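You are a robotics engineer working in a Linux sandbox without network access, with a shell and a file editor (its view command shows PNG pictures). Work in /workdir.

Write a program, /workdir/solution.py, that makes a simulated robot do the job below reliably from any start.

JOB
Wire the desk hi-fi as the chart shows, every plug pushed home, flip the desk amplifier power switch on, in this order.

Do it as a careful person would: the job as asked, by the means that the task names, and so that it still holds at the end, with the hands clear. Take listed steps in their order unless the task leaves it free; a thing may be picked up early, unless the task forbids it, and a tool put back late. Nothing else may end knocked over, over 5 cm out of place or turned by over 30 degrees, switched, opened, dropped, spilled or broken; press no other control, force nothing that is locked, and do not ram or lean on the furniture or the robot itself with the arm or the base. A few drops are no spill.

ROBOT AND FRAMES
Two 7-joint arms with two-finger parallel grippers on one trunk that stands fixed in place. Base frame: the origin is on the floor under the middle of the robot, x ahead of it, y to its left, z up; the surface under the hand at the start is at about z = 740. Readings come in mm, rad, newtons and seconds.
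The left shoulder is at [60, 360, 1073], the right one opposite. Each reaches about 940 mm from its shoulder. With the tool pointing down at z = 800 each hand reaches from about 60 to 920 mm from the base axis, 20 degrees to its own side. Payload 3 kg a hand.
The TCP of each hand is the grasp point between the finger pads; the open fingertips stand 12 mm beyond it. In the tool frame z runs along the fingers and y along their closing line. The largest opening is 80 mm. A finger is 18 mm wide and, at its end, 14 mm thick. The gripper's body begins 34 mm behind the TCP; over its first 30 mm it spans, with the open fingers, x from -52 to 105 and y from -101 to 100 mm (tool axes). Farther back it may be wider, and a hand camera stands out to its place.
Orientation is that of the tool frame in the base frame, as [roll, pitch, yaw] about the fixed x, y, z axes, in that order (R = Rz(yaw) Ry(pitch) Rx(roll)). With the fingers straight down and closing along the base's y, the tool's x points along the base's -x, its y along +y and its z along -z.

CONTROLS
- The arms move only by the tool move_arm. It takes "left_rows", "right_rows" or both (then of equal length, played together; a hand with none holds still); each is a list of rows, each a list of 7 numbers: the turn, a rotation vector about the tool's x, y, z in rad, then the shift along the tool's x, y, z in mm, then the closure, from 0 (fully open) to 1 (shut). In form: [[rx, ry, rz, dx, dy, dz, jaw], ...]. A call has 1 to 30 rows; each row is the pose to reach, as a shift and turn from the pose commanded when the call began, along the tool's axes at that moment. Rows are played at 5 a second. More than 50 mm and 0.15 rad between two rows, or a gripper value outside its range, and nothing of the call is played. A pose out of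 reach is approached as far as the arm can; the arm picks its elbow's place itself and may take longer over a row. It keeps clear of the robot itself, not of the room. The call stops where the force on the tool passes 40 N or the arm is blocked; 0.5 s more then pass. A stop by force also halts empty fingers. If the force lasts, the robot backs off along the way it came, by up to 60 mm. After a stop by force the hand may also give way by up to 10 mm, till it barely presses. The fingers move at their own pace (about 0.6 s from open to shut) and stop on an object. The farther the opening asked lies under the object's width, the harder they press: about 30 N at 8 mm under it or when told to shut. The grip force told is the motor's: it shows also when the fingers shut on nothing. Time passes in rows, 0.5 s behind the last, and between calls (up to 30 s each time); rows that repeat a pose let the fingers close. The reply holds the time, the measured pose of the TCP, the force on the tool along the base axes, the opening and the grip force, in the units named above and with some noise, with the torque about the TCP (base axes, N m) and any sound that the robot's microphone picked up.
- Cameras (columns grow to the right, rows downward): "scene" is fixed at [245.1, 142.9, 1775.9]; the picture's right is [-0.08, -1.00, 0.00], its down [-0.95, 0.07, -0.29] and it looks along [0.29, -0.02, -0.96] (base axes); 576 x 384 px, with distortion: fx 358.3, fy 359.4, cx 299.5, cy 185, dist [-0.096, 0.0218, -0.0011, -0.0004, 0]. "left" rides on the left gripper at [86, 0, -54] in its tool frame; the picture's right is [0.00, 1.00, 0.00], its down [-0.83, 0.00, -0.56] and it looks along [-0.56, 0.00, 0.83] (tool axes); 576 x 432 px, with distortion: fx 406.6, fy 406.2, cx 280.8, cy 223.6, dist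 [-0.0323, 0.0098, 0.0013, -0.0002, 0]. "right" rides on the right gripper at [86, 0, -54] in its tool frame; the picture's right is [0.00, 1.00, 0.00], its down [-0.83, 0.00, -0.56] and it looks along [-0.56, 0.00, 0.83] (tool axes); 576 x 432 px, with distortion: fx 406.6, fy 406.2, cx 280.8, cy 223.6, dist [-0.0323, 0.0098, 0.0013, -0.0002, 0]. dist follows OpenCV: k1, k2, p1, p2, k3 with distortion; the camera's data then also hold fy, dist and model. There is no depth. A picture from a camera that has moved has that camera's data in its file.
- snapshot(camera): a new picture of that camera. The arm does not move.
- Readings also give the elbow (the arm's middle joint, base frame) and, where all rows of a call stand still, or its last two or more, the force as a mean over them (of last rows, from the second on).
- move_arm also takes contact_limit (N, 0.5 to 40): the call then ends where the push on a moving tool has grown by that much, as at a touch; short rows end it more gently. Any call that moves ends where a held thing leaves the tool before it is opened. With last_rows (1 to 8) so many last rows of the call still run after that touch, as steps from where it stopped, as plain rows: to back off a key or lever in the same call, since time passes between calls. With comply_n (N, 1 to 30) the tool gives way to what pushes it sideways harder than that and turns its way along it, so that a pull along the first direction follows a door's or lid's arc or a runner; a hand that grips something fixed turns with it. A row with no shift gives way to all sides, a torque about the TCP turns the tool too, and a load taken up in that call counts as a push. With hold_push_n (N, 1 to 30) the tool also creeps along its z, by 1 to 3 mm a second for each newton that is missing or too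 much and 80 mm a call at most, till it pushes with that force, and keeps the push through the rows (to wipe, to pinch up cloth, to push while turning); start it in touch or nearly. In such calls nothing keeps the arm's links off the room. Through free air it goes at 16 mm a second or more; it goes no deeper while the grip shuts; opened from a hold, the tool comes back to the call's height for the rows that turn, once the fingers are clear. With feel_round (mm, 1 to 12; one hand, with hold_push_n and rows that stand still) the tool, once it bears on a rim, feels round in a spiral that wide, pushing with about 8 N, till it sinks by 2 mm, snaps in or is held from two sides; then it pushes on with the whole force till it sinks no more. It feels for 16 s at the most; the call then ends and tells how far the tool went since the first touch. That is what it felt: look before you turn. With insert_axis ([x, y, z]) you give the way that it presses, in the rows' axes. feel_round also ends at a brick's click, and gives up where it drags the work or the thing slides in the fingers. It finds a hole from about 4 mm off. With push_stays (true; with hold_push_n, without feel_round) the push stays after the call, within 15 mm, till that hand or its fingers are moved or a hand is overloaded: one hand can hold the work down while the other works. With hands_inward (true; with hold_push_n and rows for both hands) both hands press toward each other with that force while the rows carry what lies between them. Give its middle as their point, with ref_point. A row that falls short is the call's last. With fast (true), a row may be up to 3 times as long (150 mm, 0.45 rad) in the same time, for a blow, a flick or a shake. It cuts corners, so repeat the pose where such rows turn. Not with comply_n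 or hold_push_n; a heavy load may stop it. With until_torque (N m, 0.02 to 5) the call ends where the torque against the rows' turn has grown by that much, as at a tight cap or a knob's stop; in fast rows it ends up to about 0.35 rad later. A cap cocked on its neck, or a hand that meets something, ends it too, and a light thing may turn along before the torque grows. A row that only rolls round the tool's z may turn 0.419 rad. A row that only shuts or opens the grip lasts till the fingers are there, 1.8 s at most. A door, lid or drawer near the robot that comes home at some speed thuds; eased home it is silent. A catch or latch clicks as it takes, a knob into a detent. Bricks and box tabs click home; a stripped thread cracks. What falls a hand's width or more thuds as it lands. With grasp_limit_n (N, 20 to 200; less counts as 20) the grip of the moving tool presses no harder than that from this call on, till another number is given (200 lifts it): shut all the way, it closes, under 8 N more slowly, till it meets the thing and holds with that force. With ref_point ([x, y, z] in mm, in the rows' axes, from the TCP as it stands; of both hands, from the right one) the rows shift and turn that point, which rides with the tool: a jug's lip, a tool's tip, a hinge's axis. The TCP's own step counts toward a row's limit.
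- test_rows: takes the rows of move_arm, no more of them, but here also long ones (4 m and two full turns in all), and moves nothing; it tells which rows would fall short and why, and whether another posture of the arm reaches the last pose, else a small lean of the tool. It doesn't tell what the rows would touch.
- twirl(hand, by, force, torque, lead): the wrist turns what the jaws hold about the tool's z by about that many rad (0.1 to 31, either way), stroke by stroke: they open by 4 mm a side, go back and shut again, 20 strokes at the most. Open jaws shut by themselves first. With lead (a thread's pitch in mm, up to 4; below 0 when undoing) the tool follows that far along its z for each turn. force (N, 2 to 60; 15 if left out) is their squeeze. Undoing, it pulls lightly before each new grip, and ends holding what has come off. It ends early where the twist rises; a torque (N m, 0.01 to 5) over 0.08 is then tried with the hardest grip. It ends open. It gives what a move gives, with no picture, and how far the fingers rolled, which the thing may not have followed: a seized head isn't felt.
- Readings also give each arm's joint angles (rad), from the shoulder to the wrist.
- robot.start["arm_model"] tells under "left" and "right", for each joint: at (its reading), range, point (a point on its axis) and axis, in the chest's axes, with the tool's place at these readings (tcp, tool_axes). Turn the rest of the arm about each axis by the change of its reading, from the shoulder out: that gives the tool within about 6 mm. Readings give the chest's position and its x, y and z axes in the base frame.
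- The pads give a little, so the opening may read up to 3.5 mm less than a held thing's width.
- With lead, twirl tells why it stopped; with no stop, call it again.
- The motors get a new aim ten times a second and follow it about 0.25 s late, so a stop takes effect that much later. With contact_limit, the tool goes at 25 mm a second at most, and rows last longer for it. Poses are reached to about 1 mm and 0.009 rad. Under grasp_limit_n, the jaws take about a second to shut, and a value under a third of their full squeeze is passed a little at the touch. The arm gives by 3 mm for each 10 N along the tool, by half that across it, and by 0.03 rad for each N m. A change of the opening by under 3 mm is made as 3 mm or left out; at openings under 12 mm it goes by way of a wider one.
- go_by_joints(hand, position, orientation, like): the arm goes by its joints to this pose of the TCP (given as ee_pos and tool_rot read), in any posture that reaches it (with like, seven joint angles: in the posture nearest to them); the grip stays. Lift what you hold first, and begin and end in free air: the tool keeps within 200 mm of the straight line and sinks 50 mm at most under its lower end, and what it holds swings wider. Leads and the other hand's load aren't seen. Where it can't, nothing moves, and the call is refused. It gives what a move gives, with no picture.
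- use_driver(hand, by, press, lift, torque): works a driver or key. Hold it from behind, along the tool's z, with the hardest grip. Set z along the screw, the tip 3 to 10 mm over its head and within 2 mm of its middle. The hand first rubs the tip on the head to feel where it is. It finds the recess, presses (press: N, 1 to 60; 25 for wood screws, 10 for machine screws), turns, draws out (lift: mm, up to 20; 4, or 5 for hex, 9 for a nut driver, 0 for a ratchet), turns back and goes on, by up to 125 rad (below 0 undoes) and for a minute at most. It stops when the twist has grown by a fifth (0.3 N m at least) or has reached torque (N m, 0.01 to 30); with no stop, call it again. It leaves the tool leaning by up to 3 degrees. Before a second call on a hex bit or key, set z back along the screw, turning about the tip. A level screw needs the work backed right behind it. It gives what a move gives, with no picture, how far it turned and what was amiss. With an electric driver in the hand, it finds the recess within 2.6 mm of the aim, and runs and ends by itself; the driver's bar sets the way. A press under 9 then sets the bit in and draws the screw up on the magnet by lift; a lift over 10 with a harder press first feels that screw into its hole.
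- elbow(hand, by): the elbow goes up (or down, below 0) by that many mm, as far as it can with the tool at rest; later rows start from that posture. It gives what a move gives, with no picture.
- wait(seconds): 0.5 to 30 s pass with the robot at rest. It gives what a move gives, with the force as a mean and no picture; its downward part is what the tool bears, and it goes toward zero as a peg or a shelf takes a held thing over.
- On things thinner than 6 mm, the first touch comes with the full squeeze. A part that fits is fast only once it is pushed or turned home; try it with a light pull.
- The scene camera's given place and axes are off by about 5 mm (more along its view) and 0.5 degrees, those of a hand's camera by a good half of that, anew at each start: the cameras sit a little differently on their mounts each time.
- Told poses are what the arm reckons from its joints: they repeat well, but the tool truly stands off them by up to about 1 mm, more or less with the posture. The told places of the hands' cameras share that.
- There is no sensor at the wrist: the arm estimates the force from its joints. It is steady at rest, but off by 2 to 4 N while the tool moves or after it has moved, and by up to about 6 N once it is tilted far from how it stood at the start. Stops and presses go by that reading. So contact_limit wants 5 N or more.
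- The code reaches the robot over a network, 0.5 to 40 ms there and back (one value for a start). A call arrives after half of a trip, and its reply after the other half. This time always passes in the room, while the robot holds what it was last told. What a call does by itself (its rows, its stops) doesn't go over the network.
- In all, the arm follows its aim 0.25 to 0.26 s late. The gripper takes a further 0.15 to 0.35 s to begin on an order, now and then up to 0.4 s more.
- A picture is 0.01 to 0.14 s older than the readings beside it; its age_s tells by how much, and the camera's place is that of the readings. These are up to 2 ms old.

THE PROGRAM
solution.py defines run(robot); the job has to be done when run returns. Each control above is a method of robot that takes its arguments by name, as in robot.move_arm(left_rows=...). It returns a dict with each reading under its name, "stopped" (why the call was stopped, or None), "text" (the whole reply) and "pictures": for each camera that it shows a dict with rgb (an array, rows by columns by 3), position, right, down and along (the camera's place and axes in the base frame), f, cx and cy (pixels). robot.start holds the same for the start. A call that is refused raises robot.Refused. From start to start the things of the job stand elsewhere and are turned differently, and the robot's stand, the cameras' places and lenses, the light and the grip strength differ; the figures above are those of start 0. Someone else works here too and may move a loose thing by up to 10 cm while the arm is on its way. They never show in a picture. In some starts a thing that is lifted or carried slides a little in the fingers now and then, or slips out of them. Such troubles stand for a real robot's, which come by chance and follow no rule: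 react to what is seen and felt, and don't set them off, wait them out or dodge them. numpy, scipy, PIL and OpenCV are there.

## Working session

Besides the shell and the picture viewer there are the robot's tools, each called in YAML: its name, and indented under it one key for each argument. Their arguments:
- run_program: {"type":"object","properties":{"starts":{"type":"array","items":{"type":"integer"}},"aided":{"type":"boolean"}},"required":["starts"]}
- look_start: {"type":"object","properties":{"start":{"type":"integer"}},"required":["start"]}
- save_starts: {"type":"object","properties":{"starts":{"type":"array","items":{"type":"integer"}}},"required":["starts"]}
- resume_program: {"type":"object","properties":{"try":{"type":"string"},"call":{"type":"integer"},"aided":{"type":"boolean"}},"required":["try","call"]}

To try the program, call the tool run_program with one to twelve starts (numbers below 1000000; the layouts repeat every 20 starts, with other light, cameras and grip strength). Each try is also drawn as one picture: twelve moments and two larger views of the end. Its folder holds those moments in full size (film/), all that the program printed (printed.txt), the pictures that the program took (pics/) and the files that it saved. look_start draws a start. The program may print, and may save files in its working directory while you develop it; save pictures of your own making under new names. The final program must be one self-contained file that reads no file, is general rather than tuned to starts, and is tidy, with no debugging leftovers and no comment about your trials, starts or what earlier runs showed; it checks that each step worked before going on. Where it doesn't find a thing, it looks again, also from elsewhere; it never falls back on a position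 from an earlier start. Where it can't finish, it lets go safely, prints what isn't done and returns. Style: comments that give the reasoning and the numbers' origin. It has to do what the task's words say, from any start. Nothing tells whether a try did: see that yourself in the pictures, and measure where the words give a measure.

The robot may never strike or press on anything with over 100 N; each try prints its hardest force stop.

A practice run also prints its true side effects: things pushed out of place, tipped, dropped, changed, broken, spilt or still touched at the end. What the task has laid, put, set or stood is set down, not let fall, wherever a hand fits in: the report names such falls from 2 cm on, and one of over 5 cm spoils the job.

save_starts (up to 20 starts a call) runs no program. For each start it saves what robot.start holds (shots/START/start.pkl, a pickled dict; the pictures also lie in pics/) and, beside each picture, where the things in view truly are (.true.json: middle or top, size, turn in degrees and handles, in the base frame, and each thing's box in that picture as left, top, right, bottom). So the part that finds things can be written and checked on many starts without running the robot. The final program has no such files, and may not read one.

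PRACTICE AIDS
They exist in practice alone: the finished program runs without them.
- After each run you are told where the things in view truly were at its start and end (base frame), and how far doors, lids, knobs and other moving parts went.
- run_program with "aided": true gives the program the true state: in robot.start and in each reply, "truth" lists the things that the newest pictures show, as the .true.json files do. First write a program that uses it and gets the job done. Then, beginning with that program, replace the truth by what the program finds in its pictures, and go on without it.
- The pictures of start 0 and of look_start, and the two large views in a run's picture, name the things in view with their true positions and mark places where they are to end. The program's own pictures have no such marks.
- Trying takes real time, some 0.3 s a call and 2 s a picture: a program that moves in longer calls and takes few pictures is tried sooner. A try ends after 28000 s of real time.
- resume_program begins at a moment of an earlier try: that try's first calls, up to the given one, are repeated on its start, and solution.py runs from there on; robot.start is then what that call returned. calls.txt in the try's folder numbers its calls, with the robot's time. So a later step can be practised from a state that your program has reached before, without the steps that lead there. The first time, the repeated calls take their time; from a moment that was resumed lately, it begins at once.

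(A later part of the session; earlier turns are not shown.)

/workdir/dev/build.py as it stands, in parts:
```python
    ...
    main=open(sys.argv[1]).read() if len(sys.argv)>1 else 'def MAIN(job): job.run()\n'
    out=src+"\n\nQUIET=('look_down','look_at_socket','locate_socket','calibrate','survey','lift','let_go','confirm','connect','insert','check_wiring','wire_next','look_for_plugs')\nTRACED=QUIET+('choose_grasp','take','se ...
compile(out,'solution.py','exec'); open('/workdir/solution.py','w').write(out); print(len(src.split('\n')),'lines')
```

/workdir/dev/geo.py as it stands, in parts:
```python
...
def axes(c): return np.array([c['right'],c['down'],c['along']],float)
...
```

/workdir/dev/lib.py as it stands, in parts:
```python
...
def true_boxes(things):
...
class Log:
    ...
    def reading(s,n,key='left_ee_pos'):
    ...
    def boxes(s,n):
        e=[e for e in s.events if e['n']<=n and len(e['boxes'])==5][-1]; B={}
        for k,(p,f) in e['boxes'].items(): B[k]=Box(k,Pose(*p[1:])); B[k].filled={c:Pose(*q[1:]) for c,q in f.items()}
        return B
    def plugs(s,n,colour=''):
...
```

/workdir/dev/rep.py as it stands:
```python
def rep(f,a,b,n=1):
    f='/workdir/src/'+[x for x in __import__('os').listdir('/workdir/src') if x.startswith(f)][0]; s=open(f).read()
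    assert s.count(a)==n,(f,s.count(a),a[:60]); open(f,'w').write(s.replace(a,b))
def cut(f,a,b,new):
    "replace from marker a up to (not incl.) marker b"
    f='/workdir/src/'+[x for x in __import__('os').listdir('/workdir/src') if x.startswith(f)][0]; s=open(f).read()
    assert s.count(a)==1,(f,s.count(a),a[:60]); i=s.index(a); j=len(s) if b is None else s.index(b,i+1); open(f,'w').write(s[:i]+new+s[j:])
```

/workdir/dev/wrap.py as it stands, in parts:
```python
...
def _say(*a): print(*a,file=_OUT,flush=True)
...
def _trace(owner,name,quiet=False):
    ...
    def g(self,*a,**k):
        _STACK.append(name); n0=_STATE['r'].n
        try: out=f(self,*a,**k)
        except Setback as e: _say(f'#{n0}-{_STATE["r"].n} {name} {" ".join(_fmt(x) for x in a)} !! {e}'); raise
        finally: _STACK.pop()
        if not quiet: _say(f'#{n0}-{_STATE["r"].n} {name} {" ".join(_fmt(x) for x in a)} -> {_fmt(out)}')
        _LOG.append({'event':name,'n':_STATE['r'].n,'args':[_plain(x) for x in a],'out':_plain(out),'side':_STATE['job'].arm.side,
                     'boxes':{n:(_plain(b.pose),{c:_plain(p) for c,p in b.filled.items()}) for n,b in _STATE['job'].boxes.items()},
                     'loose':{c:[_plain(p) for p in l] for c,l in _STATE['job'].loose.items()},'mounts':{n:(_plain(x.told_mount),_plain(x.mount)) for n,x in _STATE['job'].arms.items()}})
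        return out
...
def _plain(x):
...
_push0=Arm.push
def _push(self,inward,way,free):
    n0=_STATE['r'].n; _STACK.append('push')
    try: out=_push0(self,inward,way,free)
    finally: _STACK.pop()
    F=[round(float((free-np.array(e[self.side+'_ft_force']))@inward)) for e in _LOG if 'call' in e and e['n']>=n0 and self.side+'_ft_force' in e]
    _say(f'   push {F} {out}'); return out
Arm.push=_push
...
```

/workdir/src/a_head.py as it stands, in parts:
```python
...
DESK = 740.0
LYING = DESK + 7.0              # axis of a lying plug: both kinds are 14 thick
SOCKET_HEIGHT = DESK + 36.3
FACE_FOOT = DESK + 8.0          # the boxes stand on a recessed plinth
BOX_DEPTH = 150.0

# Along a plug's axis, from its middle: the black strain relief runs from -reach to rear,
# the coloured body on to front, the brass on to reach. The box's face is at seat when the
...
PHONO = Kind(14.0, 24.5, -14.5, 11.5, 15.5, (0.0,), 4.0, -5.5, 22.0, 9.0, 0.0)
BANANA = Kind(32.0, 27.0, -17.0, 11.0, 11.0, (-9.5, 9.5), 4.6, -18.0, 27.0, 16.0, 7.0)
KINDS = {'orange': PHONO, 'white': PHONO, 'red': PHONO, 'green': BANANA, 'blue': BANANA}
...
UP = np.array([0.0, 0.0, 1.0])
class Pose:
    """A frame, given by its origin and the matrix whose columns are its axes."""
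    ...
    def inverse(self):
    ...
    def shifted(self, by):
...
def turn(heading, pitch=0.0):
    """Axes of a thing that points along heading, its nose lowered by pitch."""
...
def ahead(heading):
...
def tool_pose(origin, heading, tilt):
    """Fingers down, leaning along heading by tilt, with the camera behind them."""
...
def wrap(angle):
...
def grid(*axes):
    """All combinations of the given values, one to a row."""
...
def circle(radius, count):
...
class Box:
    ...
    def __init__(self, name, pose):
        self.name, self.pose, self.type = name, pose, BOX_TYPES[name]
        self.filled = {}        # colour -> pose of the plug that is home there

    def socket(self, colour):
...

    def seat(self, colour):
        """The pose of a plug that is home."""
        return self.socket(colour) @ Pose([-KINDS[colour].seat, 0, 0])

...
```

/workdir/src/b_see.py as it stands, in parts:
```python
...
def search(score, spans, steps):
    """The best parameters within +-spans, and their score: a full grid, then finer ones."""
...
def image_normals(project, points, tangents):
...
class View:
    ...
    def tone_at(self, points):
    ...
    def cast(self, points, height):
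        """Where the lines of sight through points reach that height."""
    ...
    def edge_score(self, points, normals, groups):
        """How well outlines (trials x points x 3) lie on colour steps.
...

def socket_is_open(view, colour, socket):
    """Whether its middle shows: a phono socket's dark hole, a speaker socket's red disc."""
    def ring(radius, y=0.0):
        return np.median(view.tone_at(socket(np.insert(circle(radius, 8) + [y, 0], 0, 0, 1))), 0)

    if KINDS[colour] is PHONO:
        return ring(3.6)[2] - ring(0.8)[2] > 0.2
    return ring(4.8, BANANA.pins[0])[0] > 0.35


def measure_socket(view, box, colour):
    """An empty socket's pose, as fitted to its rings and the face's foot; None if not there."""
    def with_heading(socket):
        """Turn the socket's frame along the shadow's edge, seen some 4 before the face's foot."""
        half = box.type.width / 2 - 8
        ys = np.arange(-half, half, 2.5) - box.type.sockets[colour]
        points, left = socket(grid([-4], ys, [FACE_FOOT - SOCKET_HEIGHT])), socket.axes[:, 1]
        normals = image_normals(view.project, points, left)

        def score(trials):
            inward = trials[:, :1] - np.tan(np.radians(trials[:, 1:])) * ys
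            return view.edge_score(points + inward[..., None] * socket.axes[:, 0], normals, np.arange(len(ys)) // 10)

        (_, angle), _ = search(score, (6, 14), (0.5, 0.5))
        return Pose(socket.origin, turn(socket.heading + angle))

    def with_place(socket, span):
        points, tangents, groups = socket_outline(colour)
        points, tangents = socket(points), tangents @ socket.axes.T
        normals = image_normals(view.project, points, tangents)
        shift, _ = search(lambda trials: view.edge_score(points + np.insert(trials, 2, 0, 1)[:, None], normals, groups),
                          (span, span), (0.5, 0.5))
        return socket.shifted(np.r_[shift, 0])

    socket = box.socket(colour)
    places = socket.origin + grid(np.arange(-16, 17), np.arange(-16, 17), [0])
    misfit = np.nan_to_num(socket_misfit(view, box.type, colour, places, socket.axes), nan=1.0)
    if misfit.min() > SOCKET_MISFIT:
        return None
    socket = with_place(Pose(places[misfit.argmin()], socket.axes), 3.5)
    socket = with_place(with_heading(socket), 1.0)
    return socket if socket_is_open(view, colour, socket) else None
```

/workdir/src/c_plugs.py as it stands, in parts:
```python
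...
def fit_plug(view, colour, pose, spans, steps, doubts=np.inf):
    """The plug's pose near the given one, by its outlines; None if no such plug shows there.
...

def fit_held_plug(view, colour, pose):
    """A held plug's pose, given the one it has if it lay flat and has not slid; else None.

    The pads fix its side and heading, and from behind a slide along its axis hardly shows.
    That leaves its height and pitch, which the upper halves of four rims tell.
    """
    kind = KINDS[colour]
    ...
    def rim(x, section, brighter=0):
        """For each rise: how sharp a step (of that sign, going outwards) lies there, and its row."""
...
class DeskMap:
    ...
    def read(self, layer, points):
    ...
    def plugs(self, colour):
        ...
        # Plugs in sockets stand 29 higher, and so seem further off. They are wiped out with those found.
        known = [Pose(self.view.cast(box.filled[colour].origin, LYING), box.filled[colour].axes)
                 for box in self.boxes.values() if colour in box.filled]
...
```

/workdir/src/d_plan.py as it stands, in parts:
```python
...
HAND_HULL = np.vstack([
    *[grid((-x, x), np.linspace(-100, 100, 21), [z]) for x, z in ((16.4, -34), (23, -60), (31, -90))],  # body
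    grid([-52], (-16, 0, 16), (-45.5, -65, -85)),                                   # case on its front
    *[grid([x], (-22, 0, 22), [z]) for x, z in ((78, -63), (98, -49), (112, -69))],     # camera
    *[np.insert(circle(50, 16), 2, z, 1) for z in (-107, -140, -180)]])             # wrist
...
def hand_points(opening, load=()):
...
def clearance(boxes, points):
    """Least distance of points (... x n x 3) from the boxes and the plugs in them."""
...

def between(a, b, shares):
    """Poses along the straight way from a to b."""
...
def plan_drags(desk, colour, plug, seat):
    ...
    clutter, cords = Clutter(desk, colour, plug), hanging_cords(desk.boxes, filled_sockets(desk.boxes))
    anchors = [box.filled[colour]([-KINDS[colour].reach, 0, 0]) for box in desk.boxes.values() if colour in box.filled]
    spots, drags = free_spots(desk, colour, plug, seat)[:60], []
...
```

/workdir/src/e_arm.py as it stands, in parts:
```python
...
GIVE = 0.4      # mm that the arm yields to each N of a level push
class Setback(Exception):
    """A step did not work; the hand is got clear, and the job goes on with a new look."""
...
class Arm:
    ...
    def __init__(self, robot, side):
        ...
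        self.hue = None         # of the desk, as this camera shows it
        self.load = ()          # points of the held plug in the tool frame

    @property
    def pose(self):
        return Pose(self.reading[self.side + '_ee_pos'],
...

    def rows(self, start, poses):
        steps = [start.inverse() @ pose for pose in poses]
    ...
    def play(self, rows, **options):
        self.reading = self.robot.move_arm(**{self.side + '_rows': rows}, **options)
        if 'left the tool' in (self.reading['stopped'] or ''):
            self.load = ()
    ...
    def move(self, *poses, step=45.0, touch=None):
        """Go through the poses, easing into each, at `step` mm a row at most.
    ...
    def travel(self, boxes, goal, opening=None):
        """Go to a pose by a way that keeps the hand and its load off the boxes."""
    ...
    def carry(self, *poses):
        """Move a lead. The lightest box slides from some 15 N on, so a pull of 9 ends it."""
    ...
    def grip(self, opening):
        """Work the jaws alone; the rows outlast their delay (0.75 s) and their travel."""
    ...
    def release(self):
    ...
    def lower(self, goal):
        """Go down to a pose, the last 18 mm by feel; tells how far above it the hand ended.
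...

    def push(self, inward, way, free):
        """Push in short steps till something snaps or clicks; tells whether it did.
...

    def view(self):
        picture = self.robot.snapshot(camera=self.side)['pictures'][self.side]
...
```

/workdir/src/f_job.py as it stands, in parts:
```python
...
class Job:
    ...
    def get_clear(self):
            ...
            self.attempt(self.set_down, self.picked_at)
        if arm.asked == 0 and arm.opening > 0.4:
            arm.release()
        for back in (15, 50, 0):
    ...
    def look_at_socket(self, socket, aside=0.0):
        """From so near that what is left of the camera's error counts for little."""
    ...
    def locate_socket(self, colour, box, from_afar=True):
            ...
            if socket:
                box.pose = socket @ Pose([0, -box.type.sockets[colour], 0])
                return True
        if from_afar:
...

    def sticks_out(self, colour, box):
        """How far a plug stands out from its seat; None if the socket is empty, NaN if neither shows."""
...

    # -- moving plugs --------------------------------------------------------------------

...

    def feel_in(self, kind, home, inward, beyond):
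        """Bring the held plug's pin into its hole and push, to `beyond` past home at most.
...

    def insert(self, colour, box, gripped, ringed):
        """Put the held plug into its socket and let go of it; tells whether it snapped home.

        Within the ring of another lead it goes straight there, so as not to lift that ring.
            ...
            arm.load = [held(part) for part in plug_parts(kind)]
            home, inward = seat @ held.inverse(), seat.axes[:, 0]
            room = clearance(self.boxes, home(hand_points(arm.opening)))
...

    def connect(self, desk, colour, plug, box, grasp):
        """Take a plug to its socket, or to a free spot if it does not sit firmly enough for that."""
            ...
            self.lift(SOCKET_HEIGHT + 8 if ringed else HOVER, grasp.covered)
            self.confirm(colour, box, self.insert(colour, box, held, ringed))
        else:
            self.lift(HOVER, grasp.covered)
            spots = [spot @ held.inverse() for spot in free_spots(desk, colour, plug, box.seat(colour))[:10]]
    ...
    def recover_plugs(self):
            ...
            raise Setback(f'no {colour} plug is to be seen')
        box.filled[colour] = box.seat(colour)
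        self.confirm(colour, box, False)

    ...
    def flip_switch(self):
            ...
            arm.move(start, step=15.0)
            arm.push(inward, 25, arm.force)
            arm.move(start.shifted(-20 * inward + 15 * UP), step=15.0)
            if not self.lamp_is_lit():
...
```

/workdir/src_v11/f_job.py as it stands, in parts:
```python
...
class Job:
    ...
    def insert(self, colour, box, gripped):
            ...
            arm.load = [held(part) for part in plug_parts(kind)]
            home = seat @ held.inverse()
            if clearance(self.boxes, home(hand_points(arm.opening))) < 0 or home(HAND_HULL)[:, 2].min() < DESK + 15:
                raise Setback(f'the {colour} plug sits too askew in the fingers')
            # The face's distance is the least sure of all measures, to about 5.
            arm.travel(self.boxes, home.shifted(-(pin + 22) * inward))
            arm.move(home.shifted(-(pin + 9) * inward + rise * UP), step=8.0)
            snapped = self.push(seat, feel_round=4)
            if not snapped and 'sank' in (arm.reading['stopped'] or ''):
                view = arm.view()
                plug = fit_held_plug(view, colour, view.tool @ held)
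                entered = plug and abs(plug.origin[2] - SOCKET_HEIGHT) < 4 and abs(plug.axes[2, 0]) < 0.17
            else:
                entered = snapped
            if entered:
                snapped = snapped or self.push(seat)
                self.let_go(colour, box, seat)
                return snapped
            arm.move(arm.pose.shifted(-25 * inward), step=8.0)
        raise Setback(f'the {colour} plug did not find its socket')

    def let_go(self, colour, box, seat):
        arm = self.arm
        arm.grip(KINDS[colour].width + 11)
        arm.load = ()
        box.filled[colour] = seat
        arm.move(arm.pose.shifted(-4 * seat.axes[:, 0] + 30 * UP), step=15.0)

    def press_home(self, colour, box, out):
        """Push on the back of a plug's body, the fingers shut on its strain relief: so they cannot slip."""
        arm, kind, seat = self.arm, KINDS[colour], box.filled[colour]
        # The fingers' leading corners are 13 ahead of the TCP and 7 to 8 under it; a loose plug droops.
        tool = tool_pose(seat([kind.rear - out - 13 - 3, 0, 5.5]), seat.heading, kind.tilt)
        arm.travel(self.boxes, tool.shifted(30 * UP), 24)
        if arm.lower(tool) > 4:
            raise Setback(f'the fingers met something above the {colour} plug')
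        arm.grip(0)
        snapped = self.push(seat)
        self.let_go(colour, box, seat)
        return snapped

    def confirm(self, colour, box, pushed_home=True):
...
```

```bash
cd /workdir; cp -r src /tmp/src_015; cat > /tmp/p4.py <<'E'
exec(open('/workdir/dev/rep.py').read())
rep('a',"        self.filled = {}        # colour -> pose of the plug that is home there\n","        self.filled = set()     # colours of the sockets that hold a plug\n")
rep('a','''    def seat(self, colour):
''','''    def place(self, colour, socket):
        """Put the box where it has that socket at that pose."""
        self.pose = socket @ Pose([0, -self.type.sockets[colour], 0])

    def seat(self, colour):
''')
rep('a',"BOX_DEPTH = 150.0\n","BOX_DEPTH = 150.0\nSLIDE = 36.0                    # a pushed box is backed by the riser behind it within this way\n")
cut('b',"def socket_is_open(","    def with_place(socket, span):",'''def socket_is_open(view, colour, socket):
    """Whether it shows all round: a phono socket's brass about the dark hole, a speaker socket's red disc.

    An empty socket scores 0.7 or more, a filled one 0.25 or less.
    """
    def ring(radius, y=0.0):
        return view.tone_at(socket(np.insert(circle(radius, 8) + [y, 0], 0, 0, 1)))

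    marks = ring(3.6)[:, 2] - np.median(ring(0.8)[:, 2]) if KINDS[colour] is PHONO else ring(4.8, BANANA.pins[0])[:, 0]
    return np.sort(marks)[1] > 0.45


def along_face(view, box, colour, socket):
    """A socket's frame turned along the shadow's edge, which is seen some 4 before the face's foot."""
    half = box.type.width / 2 - 8
    ys = np.arange(-half, half, 2.5) - box.type.sockets[colour]
    points, left = socket(grid([-4], ys, [FACE_FOOT - SOCKET_HEIGHT])), socket.axes[:, 1]
    normals = image_normals(view.project, points, left)

    def score(trials):
        inward = trials[:, :1] - np.tan(np.radians(trials[:, 1:])) * ys
        return view.edge_score(points + inward[..., None] * socket.axes[:, 0], normals, np.arange(len(ys)) // 10)

    (_, angle), _ = search(score, (6, 14), (0.5, 0.5))
    return Pose(socket.origin, turn(socket.heading + angle))


def measure_socket(view, box, colour):
    """An empty socket's pose, as fitted to its rings and the face's foot; None if not there."""
''')
rep('b',"with_place(with_heading(socket), 1.0)","with_place(along_face(view, box, colour, socket), 1.0)")
rep('c','''def fit_held_plug(''','''def fit_plugged(view, colour, seat):
    """The pose of a plug that is in its socket, even if that has moved or the plug droops; else None."""
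    plug = fit_plug(view, colour, seat, (20, 16, 0, 8, 0), (1.3, 1, 1, 4, 1))
    plug = plug and fit_plug(view, colour, plug, (3, 1, 0, 3, 9), (0.7, 0.5, 1, 1.5, 1.5), doubts=(9, 9, 1, 9, 5))
    if not plug:
        return None
    mouth = plug([KINDS[colour].seat, 0, 0])
    return plug.shifted(view.cast(mouth, SOCKET_HEIGHT) - mouth)


def fit_held_plug(''')
rep('c',"""Pose(self.view.cast(box.filled[colour].origin, LYING), box.filled[colour].axes)""","""Pose(self.view.cast(box.seat(colour).origin, LYING), box.pose.axes)""")
rep('d',"box.filled[colour]([","box.seat(colour)([")
rep('d','''def between(a, b''','''def headway(boxes, box, points):
    """How far these points can follow a sliding box before they meet another one."""
    others = {name: other for name, other in boxes.items() if other is not box}
    free = clearance(others, points + np.arange(SLIDE)[:, None, None] * box.pose.axes[:, 0]) > 0.5
    return float(np.cumprod(free).sum())


def between(a, b''')
rep('e',"        self.load = ()          # points of the held plug in the tool frame\n","        self.load = ()          # points of the held plug in the tool frame\n        self.snapped = False    # whether a snap or click has been heard since this was last cleared\n")
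cut('e',"    @property\n    def heard_snap","    def rows(","")
rep('e',"        if 'left the tool' in","        self.snapped |= bool(re.search(r'heard:.*(snap|click)', self.reading['text']))\n        if 'left the tool' in")
cut('e',"    def push(self","    def view(self",'''    def push(self, inward, way, free, height):
        """Push in short steps till something snaps or clicks, then ease off.

        The hand goes no further than `way`, and pushes no harder than 28 over `free`: plugs
        and switches take 25 at most. A plug jams when it is cocked by 5, and the hand sinks
        as it pushes. So each step makes for `height` and gives way to side forces.
        """
        def beyond(force, limit):
            return force - np.clip(force, -limit, limit)

        start, left = self.pose.origin, np.cross(UP, inward)
        for _ in range(50):
            force, rest = self.force - free, way - (self.pose.origin - start) @ inward
            if self.snapped or -force @ inward > 28 or rest < 0.5:
                break
            rise = np.clip(height - self.pose.origin[2], -2, 2) + GIVE * beyond(force[2], 6)
            self.move(self.pose.shifted(min(2.0, rest + 0.5, GIVE * (31 + force @ inward)) * inward
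                                        + rise * UP + GIVE * beyond(force @ left, 2.5) * left))
        self.move(self.pose.shifted(0.8 * GIVE * ((self.force - free) @ inward) * inward))

''')
rep('f',"                box.pose = socket @ Pose([0, -box.type.sockets[colour], 0])\n","                box.place(colour, socket)\n")
cut('f',"    def sticks_out(","    # -- moving plugs",'''    def locate_plug(self, colour, box):
        """The pose of the plug in a socket; None if the socket shows empty. The box is placed anew by either."""
        for aside in (0, 25, -25):
            view = self.look_at_socket(box.socket(colour), aside)
            socket = measure_socket(view, box, colour)
            if socket:
                box.place(colour, socket)
                return None
            plug = fit_plugged(view, colour, box.seat(colour))
            if plug:
                mouth = Pose(plug([KINDS[colour].seat, 0, 0]), box.pose.axes)
                box.place(colour, along_face(view, box, colour, mouth))
                return plug
        return box.seat(colour)      # cords hide both; pressing will tell

''')
cut('f',"    def feel_in(","    def insert(",'''    def feel_in(self, kind, home, rise, beyond):
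        """Bring the held plug's pin to its hole, aiming `rise` higher, and push, to `beyond` past home at most.

        Tells whether it went in; if not, the hand backs off.
        """
        def gap():
            return (home.origin - arm.pose.origin) @ inward

        arm, inward, aim, height = self.arm, ahead(home.heading), home.shifted(rise * UP), home.origin[2] + 0.5
        arm.travel(self.boxes, aim.shifted(-(kind.pin + 22) * inward))
        arm.carry(aim.shifted(-(kind.pin + 8) * inward))
        free, arm.snapped = arm.force, False
        # The face's distance is the least sure of all measures, to about 5.
        arm.move(aim.shifted(min(beyond, 5) * inward), step=1.5, touch=6.0)
        # A socket grips the last 0.7 of a pin, so a touch at its full length is one on the rim.
        if gap() < 0.95 * kind.pin:
            arm.push(inward, gap() + beyond, free, height)
        if not arm.snapped and gap() > 0.6 * kind.pin:
            sank = arm.play(arm.rows(arm.pose, [arm.pose] * 10), hold_push_n=10, feel_round=4,
                            insert_axis=(inward @ arm.pose.axes).tolist())
            arm.push(inward, min(gap() + beyond, np.inf if sank else 7), free, height)
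        if not arm.snapped and gap() < 0.6 * kind.pin and gap() + beyond > 2:       # jammed, mostly by drooping
            arm.push(inward, gap() + beyond, free, height + 2)
        return arm.snapped or beyond < 0 and gap() + beyond < 2

''')
cut('f',"            home, inward = seat @ held.inverse()","    def connect(",'''            home = seat @ held.inverse()
            hand = home(hand_points(arm.opening))
            room = clearance(self.boxes, hand)
            if room < -kind.spare or home(HAND_HULL)[:, 2].min() < DESK + 15:
                raise Setback(f'the {colour} plug sits too askew in the fingers')
            # If the hand would meet a box first, it stops short, and the plug is pressed home afterwards.
            entered = self.feel_in(kind, home, rise, headway(self.boxes, box, hand) if room > 0.5 else room - 1.5)
            slid = max((arm.pose.origin - home.origin) @ seat.axes[:, 0], 0)
            box.pose = box.pose.shifted(slid * seat.axes[:, 0])
            # A plug that withstands a light pull is in its socket, if not yet home.
            if entered or arm.move(arm.pose.shifted(-25 * seat.axes[:, 0]), step=2.5, touch=7.0):
                box.filled.add(colour)
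                return self.let_go()
        raise Setback(f'the {colour} plug did not find its socket')

    def let_go(self):
        arm = self.arm
        arm.release()
        arm.move(arm.pose.shifted(-4 * ahead(arm.pose.heading) + 30 * UP), step=15.0)

    def press_home(self, colour, box, plug, rise):
        """Push on the back of a plug's body, the fingers shut on its strain relief; tells whether it was there."""
        arm, kind, inward = self.arm, KINDS[colour], box.pose.axes[:, 0]
        # The fingers' leading corners, 13 ahead of the TCP and 8 under it, come down 3 behind the body.
        back = plug([kind.rear - 3, 0, 0])
        tool = tool_pose(back - 13 * inward + 7 * UP, box.pose.heading, kind.tilt)
        arm.travel(self.boxes, tool.shifted(30 * UP), 24)
        if arm.lower(tool) > 4:
            raise Setback(f'the fingers met something above the {colour} plug')
        arm.snapped = False
        arm.grip(0)
        found, start = arm.opening > 0.4, arm.pose.origin
        if found:
            # Held level, the plug has the 3 and up to its pin's length to go before the box slides.
            way = min(3 + kind.pin + SLIDE, headway(self.boxes, box, tool(hand_points(arm.opening))))
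            arm.push(inward, way, arm.force, start[2] + SOCKET_HEIGHT - back[2] + rise)
            box.pose = box.pose.shifted(max((arm.pose.origin - start) @ inward - 3, 0) * inward)
        self.let_go()
        return found

    def confirm(self, colour, box, snapped=True):
        """See that a plug is in its socket, and press it till it has snapped; strike it off if it has gone.

        The last 3 of its way do not show, but a plug that withstands four straight presses is home.
        """
        for rise in (0.5, 2.5, -1.5, 1.5, None):
            plug = self.locate_plug(colour, box)
            if plug and (snapped or rise is None):
                return
            if not (plug and self.press_home(colour, box, plug, rise)):
                box.filled.remove(colour)
                raise Setback(f'the {colour} plug is not in the {box.name}')
            snapped = self.arm.snapped

''')
rep('f','''        """Put the held plug into its socket and let go of it; tells whether it snapped home.
''','''        """Put the held plug into its socket and let go of it.
''')
rep('f',"            self.confirm(colour, box, self.insert(colour, box, held, ringed))\n","            self.insert(colour, box, held, ringed)\n            self.confirm(colour, box, self.arm.snapped)\n")
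rep('f',"        box.filled[colour] = box.seat(colour)\n","        box.filled.add(colour)\n")
rep('f',"            arm.push(inward, 25, arm.force)\n","            arm.snapped = False\n            arm.push(inward, 25, arm.force, start.origin[2])\n")
rep('f',"        if arm.asked == 0 and arm.opening > 0.4:\n","        if arm.asked == 0:\n")
E
python3 /tmp/p4.py
python3 - <<'E'
s=open('/workdir/dev/wrap.py').read()
s=s.replace("{c:_plain(p) for c,p in b.filled.items()}","{c:_plain(b.seat(c)) for c in b.filled}")
s=s.replace("def _push(self,inward,way,free):","def _push(self,inward,way,free,height):").replace("_push0(self,inward,way,free)","_push0(self,inward,way,free,height)").replace("_say(f'   push {F} {out}')","_say(f'   push {F} {self.snapped}')")
open('/workdir/dev/wrap.py','w').write(s)
s=open('/workdir/dev/lib.py').read()
s=s.replace("B[k].filled={c:Pose(*q[1:]) for c,q in f.items()}","B[k].filled=set(f)")
open('/workdir/dev/lib.py','w').write(s)
s=open('/workdir/dev/build.py').read()
s=s.replace("'sticks_out'","'locate_plug'")
open('/workdir/dev/build.py','w').write(s)
E
cat > /tmp/fe3.py <<'E'
exec(open('/workdir/dev/lib.py').read())
from multiprocessing import Pool
def one(r):
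    L=Log(r[5:]); out=[]
    for e in [e for e in L.events if e['event'] in('sticks_out',)]:
        c,bn=e['args'][:2]; n=e['n']
        B=L.boxes(n); box=B[bn]; v=L.view(n); seat=box.seat(c)
        P=[p for _,p in L.plugs(n,c) if p.origin[2]>768 and np.linalg.norm(p.origin-seat.origin)<30]
        if not P: continue
        s=measure_socket(v,box,c); f=fit_plugged(v,c,seat); k=KINDS[c]
        if s or not f: out.append((r[5:],n,c,bn,'OPEN' if s else 'nofit')); continue
        pit=lambda p:-np.degrees(np.arcsin(p.axes[2,0]))
        TB=true_boxes([t for t in L.calls[n]['truth'] if 'switch' not in t['name']])
        h=along_face(v,box,c,Pose(f([k.seat,0,0]),box.pose.axes)).heading
        out.append((r[5:],n,c,bn,[*(f([k.rear-3,0,0])-P[0]([k.rear-3,0,0])),pit(f),pit(P[0]),h-TB[bn].heading if bn in TB else np.nan]))
    return out
A=[x for o in Pool(2).map(one,sorted(glob.glob('runs/01[45]*'))) for x in o]
print([x for x in A if isinstance(x[4],str)])
for k in (PHONO,BANANA):
    X=[x for x in A if not isinstance(x[4],str) and KINDS[x[2]] is k]; E=np.array([x[4] for x in X])
    print(len(E),np.nanmean(E,0).round(2),np.nanstd(E,0).round(2),np.nanmax(abs(E),0).round(1))
    for x in X:
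        if abs(x[4][4])>3.5 or abs(x[4][0])>4.5 or abs(x[4][5])>3: print(x[:4],np.round(x[4],1))
E
timeout 590 python3 /tmp/fe3.py
```

```text
[('014_start1', 335, 'green', 'right speaker', 'nofit'), ('014_start13', 160, 'green', 'right speaker', 'nofit'), ('014_start13', 428, 'green', 'right speaker', 'nofit'), ('014_start17', 425, 'green', 'right speaker', 'nofit'), ('014_start3', 84, 'green', 'right speaker', 'nofit'), ('014_start6', 261, 'green', 'right speaker', 'nofit'), ('014_start7', 80, 'green', 'right speaker', 'nofit'), ('014_start7', 375, 'green', 'right speaker', 'nofit'), ('014_start8', 118, 'green', 'right speaker', 'nofit'), ('015_start10', 335, 'green', 'right speaker', 'nofit'), ('015_start14', 383, 'green', 'right speaker', 'nofit'), ('015_start14', 394, 'green', 'right speaker', 'nofit'), ('015_start6', 374, 'green', 'right speaker', 'nofit'), ('015_start9', 347, 'green', 'right speaker', 'nofit')]
248 [-2.4  -0.06  0.96 -0.07 -1.09 -0.  ] [1.3  0.54 0.84 1.52 1.72 3.01] [ 5.8  1.5  3.4  5.2  8.  10.4]
('014_start1', 47, 'red', 'converter') [-4.7 -0.2  1.4  1.3 -1.  -1.3]
('014_start1', 75, 'red', 'amplifier') [-4.8 -0.1  1.   0.7 -1.   1.3]
('014_start1', 103, 'white', 'amplifier') [-5.8 -0.3  2.2  0.6 -2.   2.8]
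('014_start1', 131, 'white', 'converter') [-4.4 -0.6  0.9  1.   0.  -4.3]
('014_start1', 159, 'orange', 'converter') [-4.4 -0.6  1.5  1.5 -1.   5.3]
('014_start1', 321, 'white', 'converter') [-4.1 -0.7  0.8  0.3 -1.  -7.1]
('014_start1', 323, 'red', 'converter') [-5.6 -0.1  2.7  1.4 -2.  -2. ]
('014_start1', 325, 'white', 'amplifier') [-5.  -0.7  1.5 -0.7 -2.   nan]
('014_start1', 327, 'red', 'amplifier') [-5.3 -0.   1.6 -0.6 -2.   2.8]
('014_start11', 146, 'red', 'converter') [ -4.4  -0.1   2.5   0.6  -3.  -10.4]
('014_start11', 162, 'red', 'converter') [-5.   0.5  2.8  0.5 -4.  -5.7]
('014_start11', 435, 'red', 'converter') [-5.   0.3  2.7  0.8 -3.   nan]
('014_start13', 226, 'orange', 'converter') [-1.  -0.8  0.1  3.5  4.   1.2]
('014_start13', 411, 'orange', 'converter') [-3.3 -0.3  1.1  1.4 -0.   5.4]
('014_start13', 413, 'white', 'converter') [-1.7 -0.6  1.  -1.6 -2.  -3.5]
('014_start17', 243, 'white', 'converter') [-0.5  0.6 -0.2 -1.4 -1.   3.9]
('014_start17', 411, 'white', 'converter') [-1.6  0.4  1.1 -1.4 -2.  -8. ]
('014_start18', 113, 'white', 'amplifier') [-2.   0.5  1.1 -2.5 -4.   3.8]
('014_start3', 279, 'red', 'converter') [-1.7  0.5  1.1 -2.4 -4.  -2.5]
('014_start3', 383, 'white', 'amplifier') [-2.2  0.6  0.3  2.8  2.  10.1]
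('014_start3', 392, 'white', 'converter') [-0.7  0.4  0.6 -2.3 -2.  -6.2]
('014_start3', 398, 'white', 'amplifier') [-2.6  0.5  0.4  2.9  2.   4.4]
('014_start4', 102, 'orange', 'converter') [-4.5 -0.9  1.3  1.2 -1.   3.1]
('014_start4', 204, 'red', 'converter') [-5.8 -0.   2.7  0.8 -3.  -3.7]
('014_start4', 330, 'white', 'converter') [-2.9 -1.2  1.2 -1.3 -2.  -7.2]
('014_start6', 148, 'white', 'converter') [-3.4  0.1  0.4  0.1 -0.   4.5]
('014_start6', 393, 'orange', 'converter') [-3.5 -0.4  0.8  0.9 -0.   6.2]
('014_start7', 362, 'white', 'converter') [-4.5  1.3  1.5  2.1 -0.   4.8]
('014_start7', 367, 'white', 'amplifier') [-4.1  0.   1.   0.7 -1.   8.1]
('014_start8', 52, 'white', 'converter') [-4.   0.3  2.5  0.9 -2.  -3. ]
('014_start8', 402, 'orange', 'converter') [-2.7  0.3  0.7  0.1 -1.   3.5]
('015_start10', 327, 'white', 'amplifier') [-0.2  0.7  0.9 -1.8 -2.   8.6]
('015_start14', 115, 'white', 'amplifier') [-2.5 -0.9  2.1 -3.  -5.   4.4]
('015_start14', 131, 'white', 'amplifier') [-1.7  0.2  1.5 -3.5 -4.   5.2]
('015_start14', 247, 'orange', 'player') [-3.2 -0.2  2.2 -2.9 -5.  -2.7]
('015_start14', 263, 'orange', 'player') [-4.2 -0.8  2.8 -2.3 -6.  -3.4]
('015_start14', 280, 'orange', 'player') [-3.9 -0.7  2.8 -2.3 -6.  -3.7]
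('015_start14', 399, 'orange', 'player') [-3.2 -0.5  3.4 -3.  -6.  -3.7]
('015_start14', 416, 'orange', 'player') [-3.7 -0.9  3.4 -3.5 -7.  -4.1]
('015_start14', 434, 'orange', 'player') [-4.4 -0.2  3.1 -4.6 -8.   0.4]
('015_start14', 505, 'orange', 'player') [-4.8  0.   2.8 -5.2 -8.  -5.6]
('015_start14', 545, 'orange', 'player') [-4.2  0.2  2.8 -5.1 -8.  -5.6]
('015_start14', 585, 'orange', 'player') [-5.   0.   3.3 -4.3 -8.  -4.3]
('015_start15', 212, 'red', 'converter') [-1.8 -0.3  1.7 -3.1 -4.  -4. ]
('015_start15', 229, 'red', 'converter') [-3.9 -0.1  2.9 -1.  -4.  -4.7]
('015_start15', 393, 'orange', 'converter') [-2.9 -0.7  1.8  2.6 -0.   4.8]
('015_start15', 412, 'orange', 'converter') [-0.9 -0.2  0.7  3.9  3.   5. ]
('015_start15', 439, 'white', 'converter') [-2.2  0.2  1.7 -0.3 -2.   3.3]
('015_start15', 441, 'red', 'converter') [-3.   0.8  2.6  1.1 -2.  -9. ]
('015_start18', 115, 'white', 'amplifier') [-2.1  0.3  1.  -2.1 -3.   3.8]
('015_start18', 129, 'white', 'amplifier') [-1.6 -0.1  0.7 -2.1 -2.   3.9]
('015_start18', 353, 'white', 'converter') [-1.8 -0.1  0.  -1.  -1.  -6.8]
('015_start18', 387, 'white', 'converter') [-2.   0.   0.  -1.  -1.  -7.4]
('015_start18', 391, 'white', 'amplifier') [-2.  -0.5  1.  -1.5 -2.   3.3]
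('015_start19', 398, 'white', 'converter') [-1.6 -0.2  0.5 -0.2 -1.  -4.1]
('015_start2', 205, 'white', 'converter') [-2.3 -0.1  1.2  1.5  0.  -3.1]
('015_start2', 237, 'orange', 'converter') [-2.8  0.2  1.3  1.1 -1.   5.5]
('015_start2', 352, 'white', 'converter') [-3.3 -0.6  1.9  0.6 -1.  -6.4]
('015_start5', 360, 'orange', 'converter') [-3.9 -0.7  2.   0.1 -2.   7.4]
('015_start5', 362, 'white', 'converter') [-4.3 -0.5  2.3  0.8 -2.  -4.1]
('015_start5', 378, 'white', 'converter') [-4.4 -1.   2.3  0.7 -2.  -4. ]
('015_start5', 382, 'red', 'converter') [-2.6  0.3  1.  -1.  -1.  -4. ]
('015_start6', 366, 'white', 'amplifier') [-0.5  0.3 -0.1 -1.2 -1.   3.1]
('015_start6', 368, 'red', 'amplifier') [-0.4  0.4  0.8 -1.9 -2.   3.5]
('015_start8', 77, 'white', 'converter') [-3.7  0.1  1.1  0.8 -1.  -3.4]
('015_start8', 282, 'orange', 'converter') [-4.   0.1  1.8  2.5 -0.   5. ]
('015_start8', 388, 'white', 'amplifier') [-0.1  0.3  0.1 -0.3 -0.   4.2]
('015_start9', 330, 'orange', 'converter') [-2.1  0.2  0.7  0.7 -0.   5.2]
143 [-0.23  0.04 -0.01 -0.62 -0.06 -1.3 ] [1.02 0.57 0.27 0.5  0.24 1.85] [2.5 2.4 0.8 2.  1.  5.9]
('014_start1', 221, 'blue', 'left speaker') [-1.7 -0.9  0.4 -0.5 -1.  -5.9]
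('014_start1', 315, 'blue', 'left speaker') [-1.8 -1.   0.2 -0.2 -0.  -4.4]
('014_start13', 99, 'blue', 'left speaker') [-0.3 -0.5  0.1 -0.3  0.  -4.9]
('014_start18', 83, 'blue', 'left speaker') [-0.3 -0.3  0.  -0.5 -0.  -4.4]
('014_start19', 84, 'blue', 'left speaker') [ 0.3  0.5  0.  -0.5  0.  -5.1]
('014_start3', 386, 'blue', 'left speaker') [ 0.2 -0.3 -0.4 -1.2  0.  -4.8]
('014_start4', 159, 'blue', 'left speaker') [-2.5 -1.   0.7  0.8  0.  -3.8]
('014_start4', 173, 'blue', 'left speaker') [-1.9 -2.4  0.5  0.3  0.  -3. ]
('014_start4', 324, 'blue', 'left speaker') [-1.7 -2.1  0.1 -0.3  0.  -3.8]
('015_start14', 50, 'blue', 'left speaker') [-0.9 -0.3  0.5  0.3 -0.  -4.9]
('015_start15', 382, 'green', 'right speaker') [-0.9 -0.2  0.  -0.5  0.  -4.4]
('015_start15', 385, 'blue', 'left speaker') [ 1.1  0.  -0.5 -1.4 -0.  -4.8]
('015_start15', 453, 'green', 'right speaker') [-1.2 -0.   0.1 -0.4  0.  -3.4]
('015_start16', 277, 'blue', 'left speaker') [ 0.1  1.  -0.  -0.6 -0.  -3.5]
('015_start18', 259, 'green', 'right speaker') [ 1.3  0.6 -0.2 -0.9 -0.   3.7]
('015_start18', 307, 'blue', 'left speaker') [-0.2 -0.7  0.4  0.1  0.  -3.8]
('015_start2', 346, 'blue', 'left speaker') [-0.2 -0.8 -0.1 -0.8 -0.  -4.2]
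('015_start6', 354, 'blue', 'left speaker') [-1.8  0.4  0.4  0.2  0.   3. ]
('015_start8', 180, 'green', 'right speaker') [ 0.8  0.7 -0.5 -1.4 -0.  -3.4]
```

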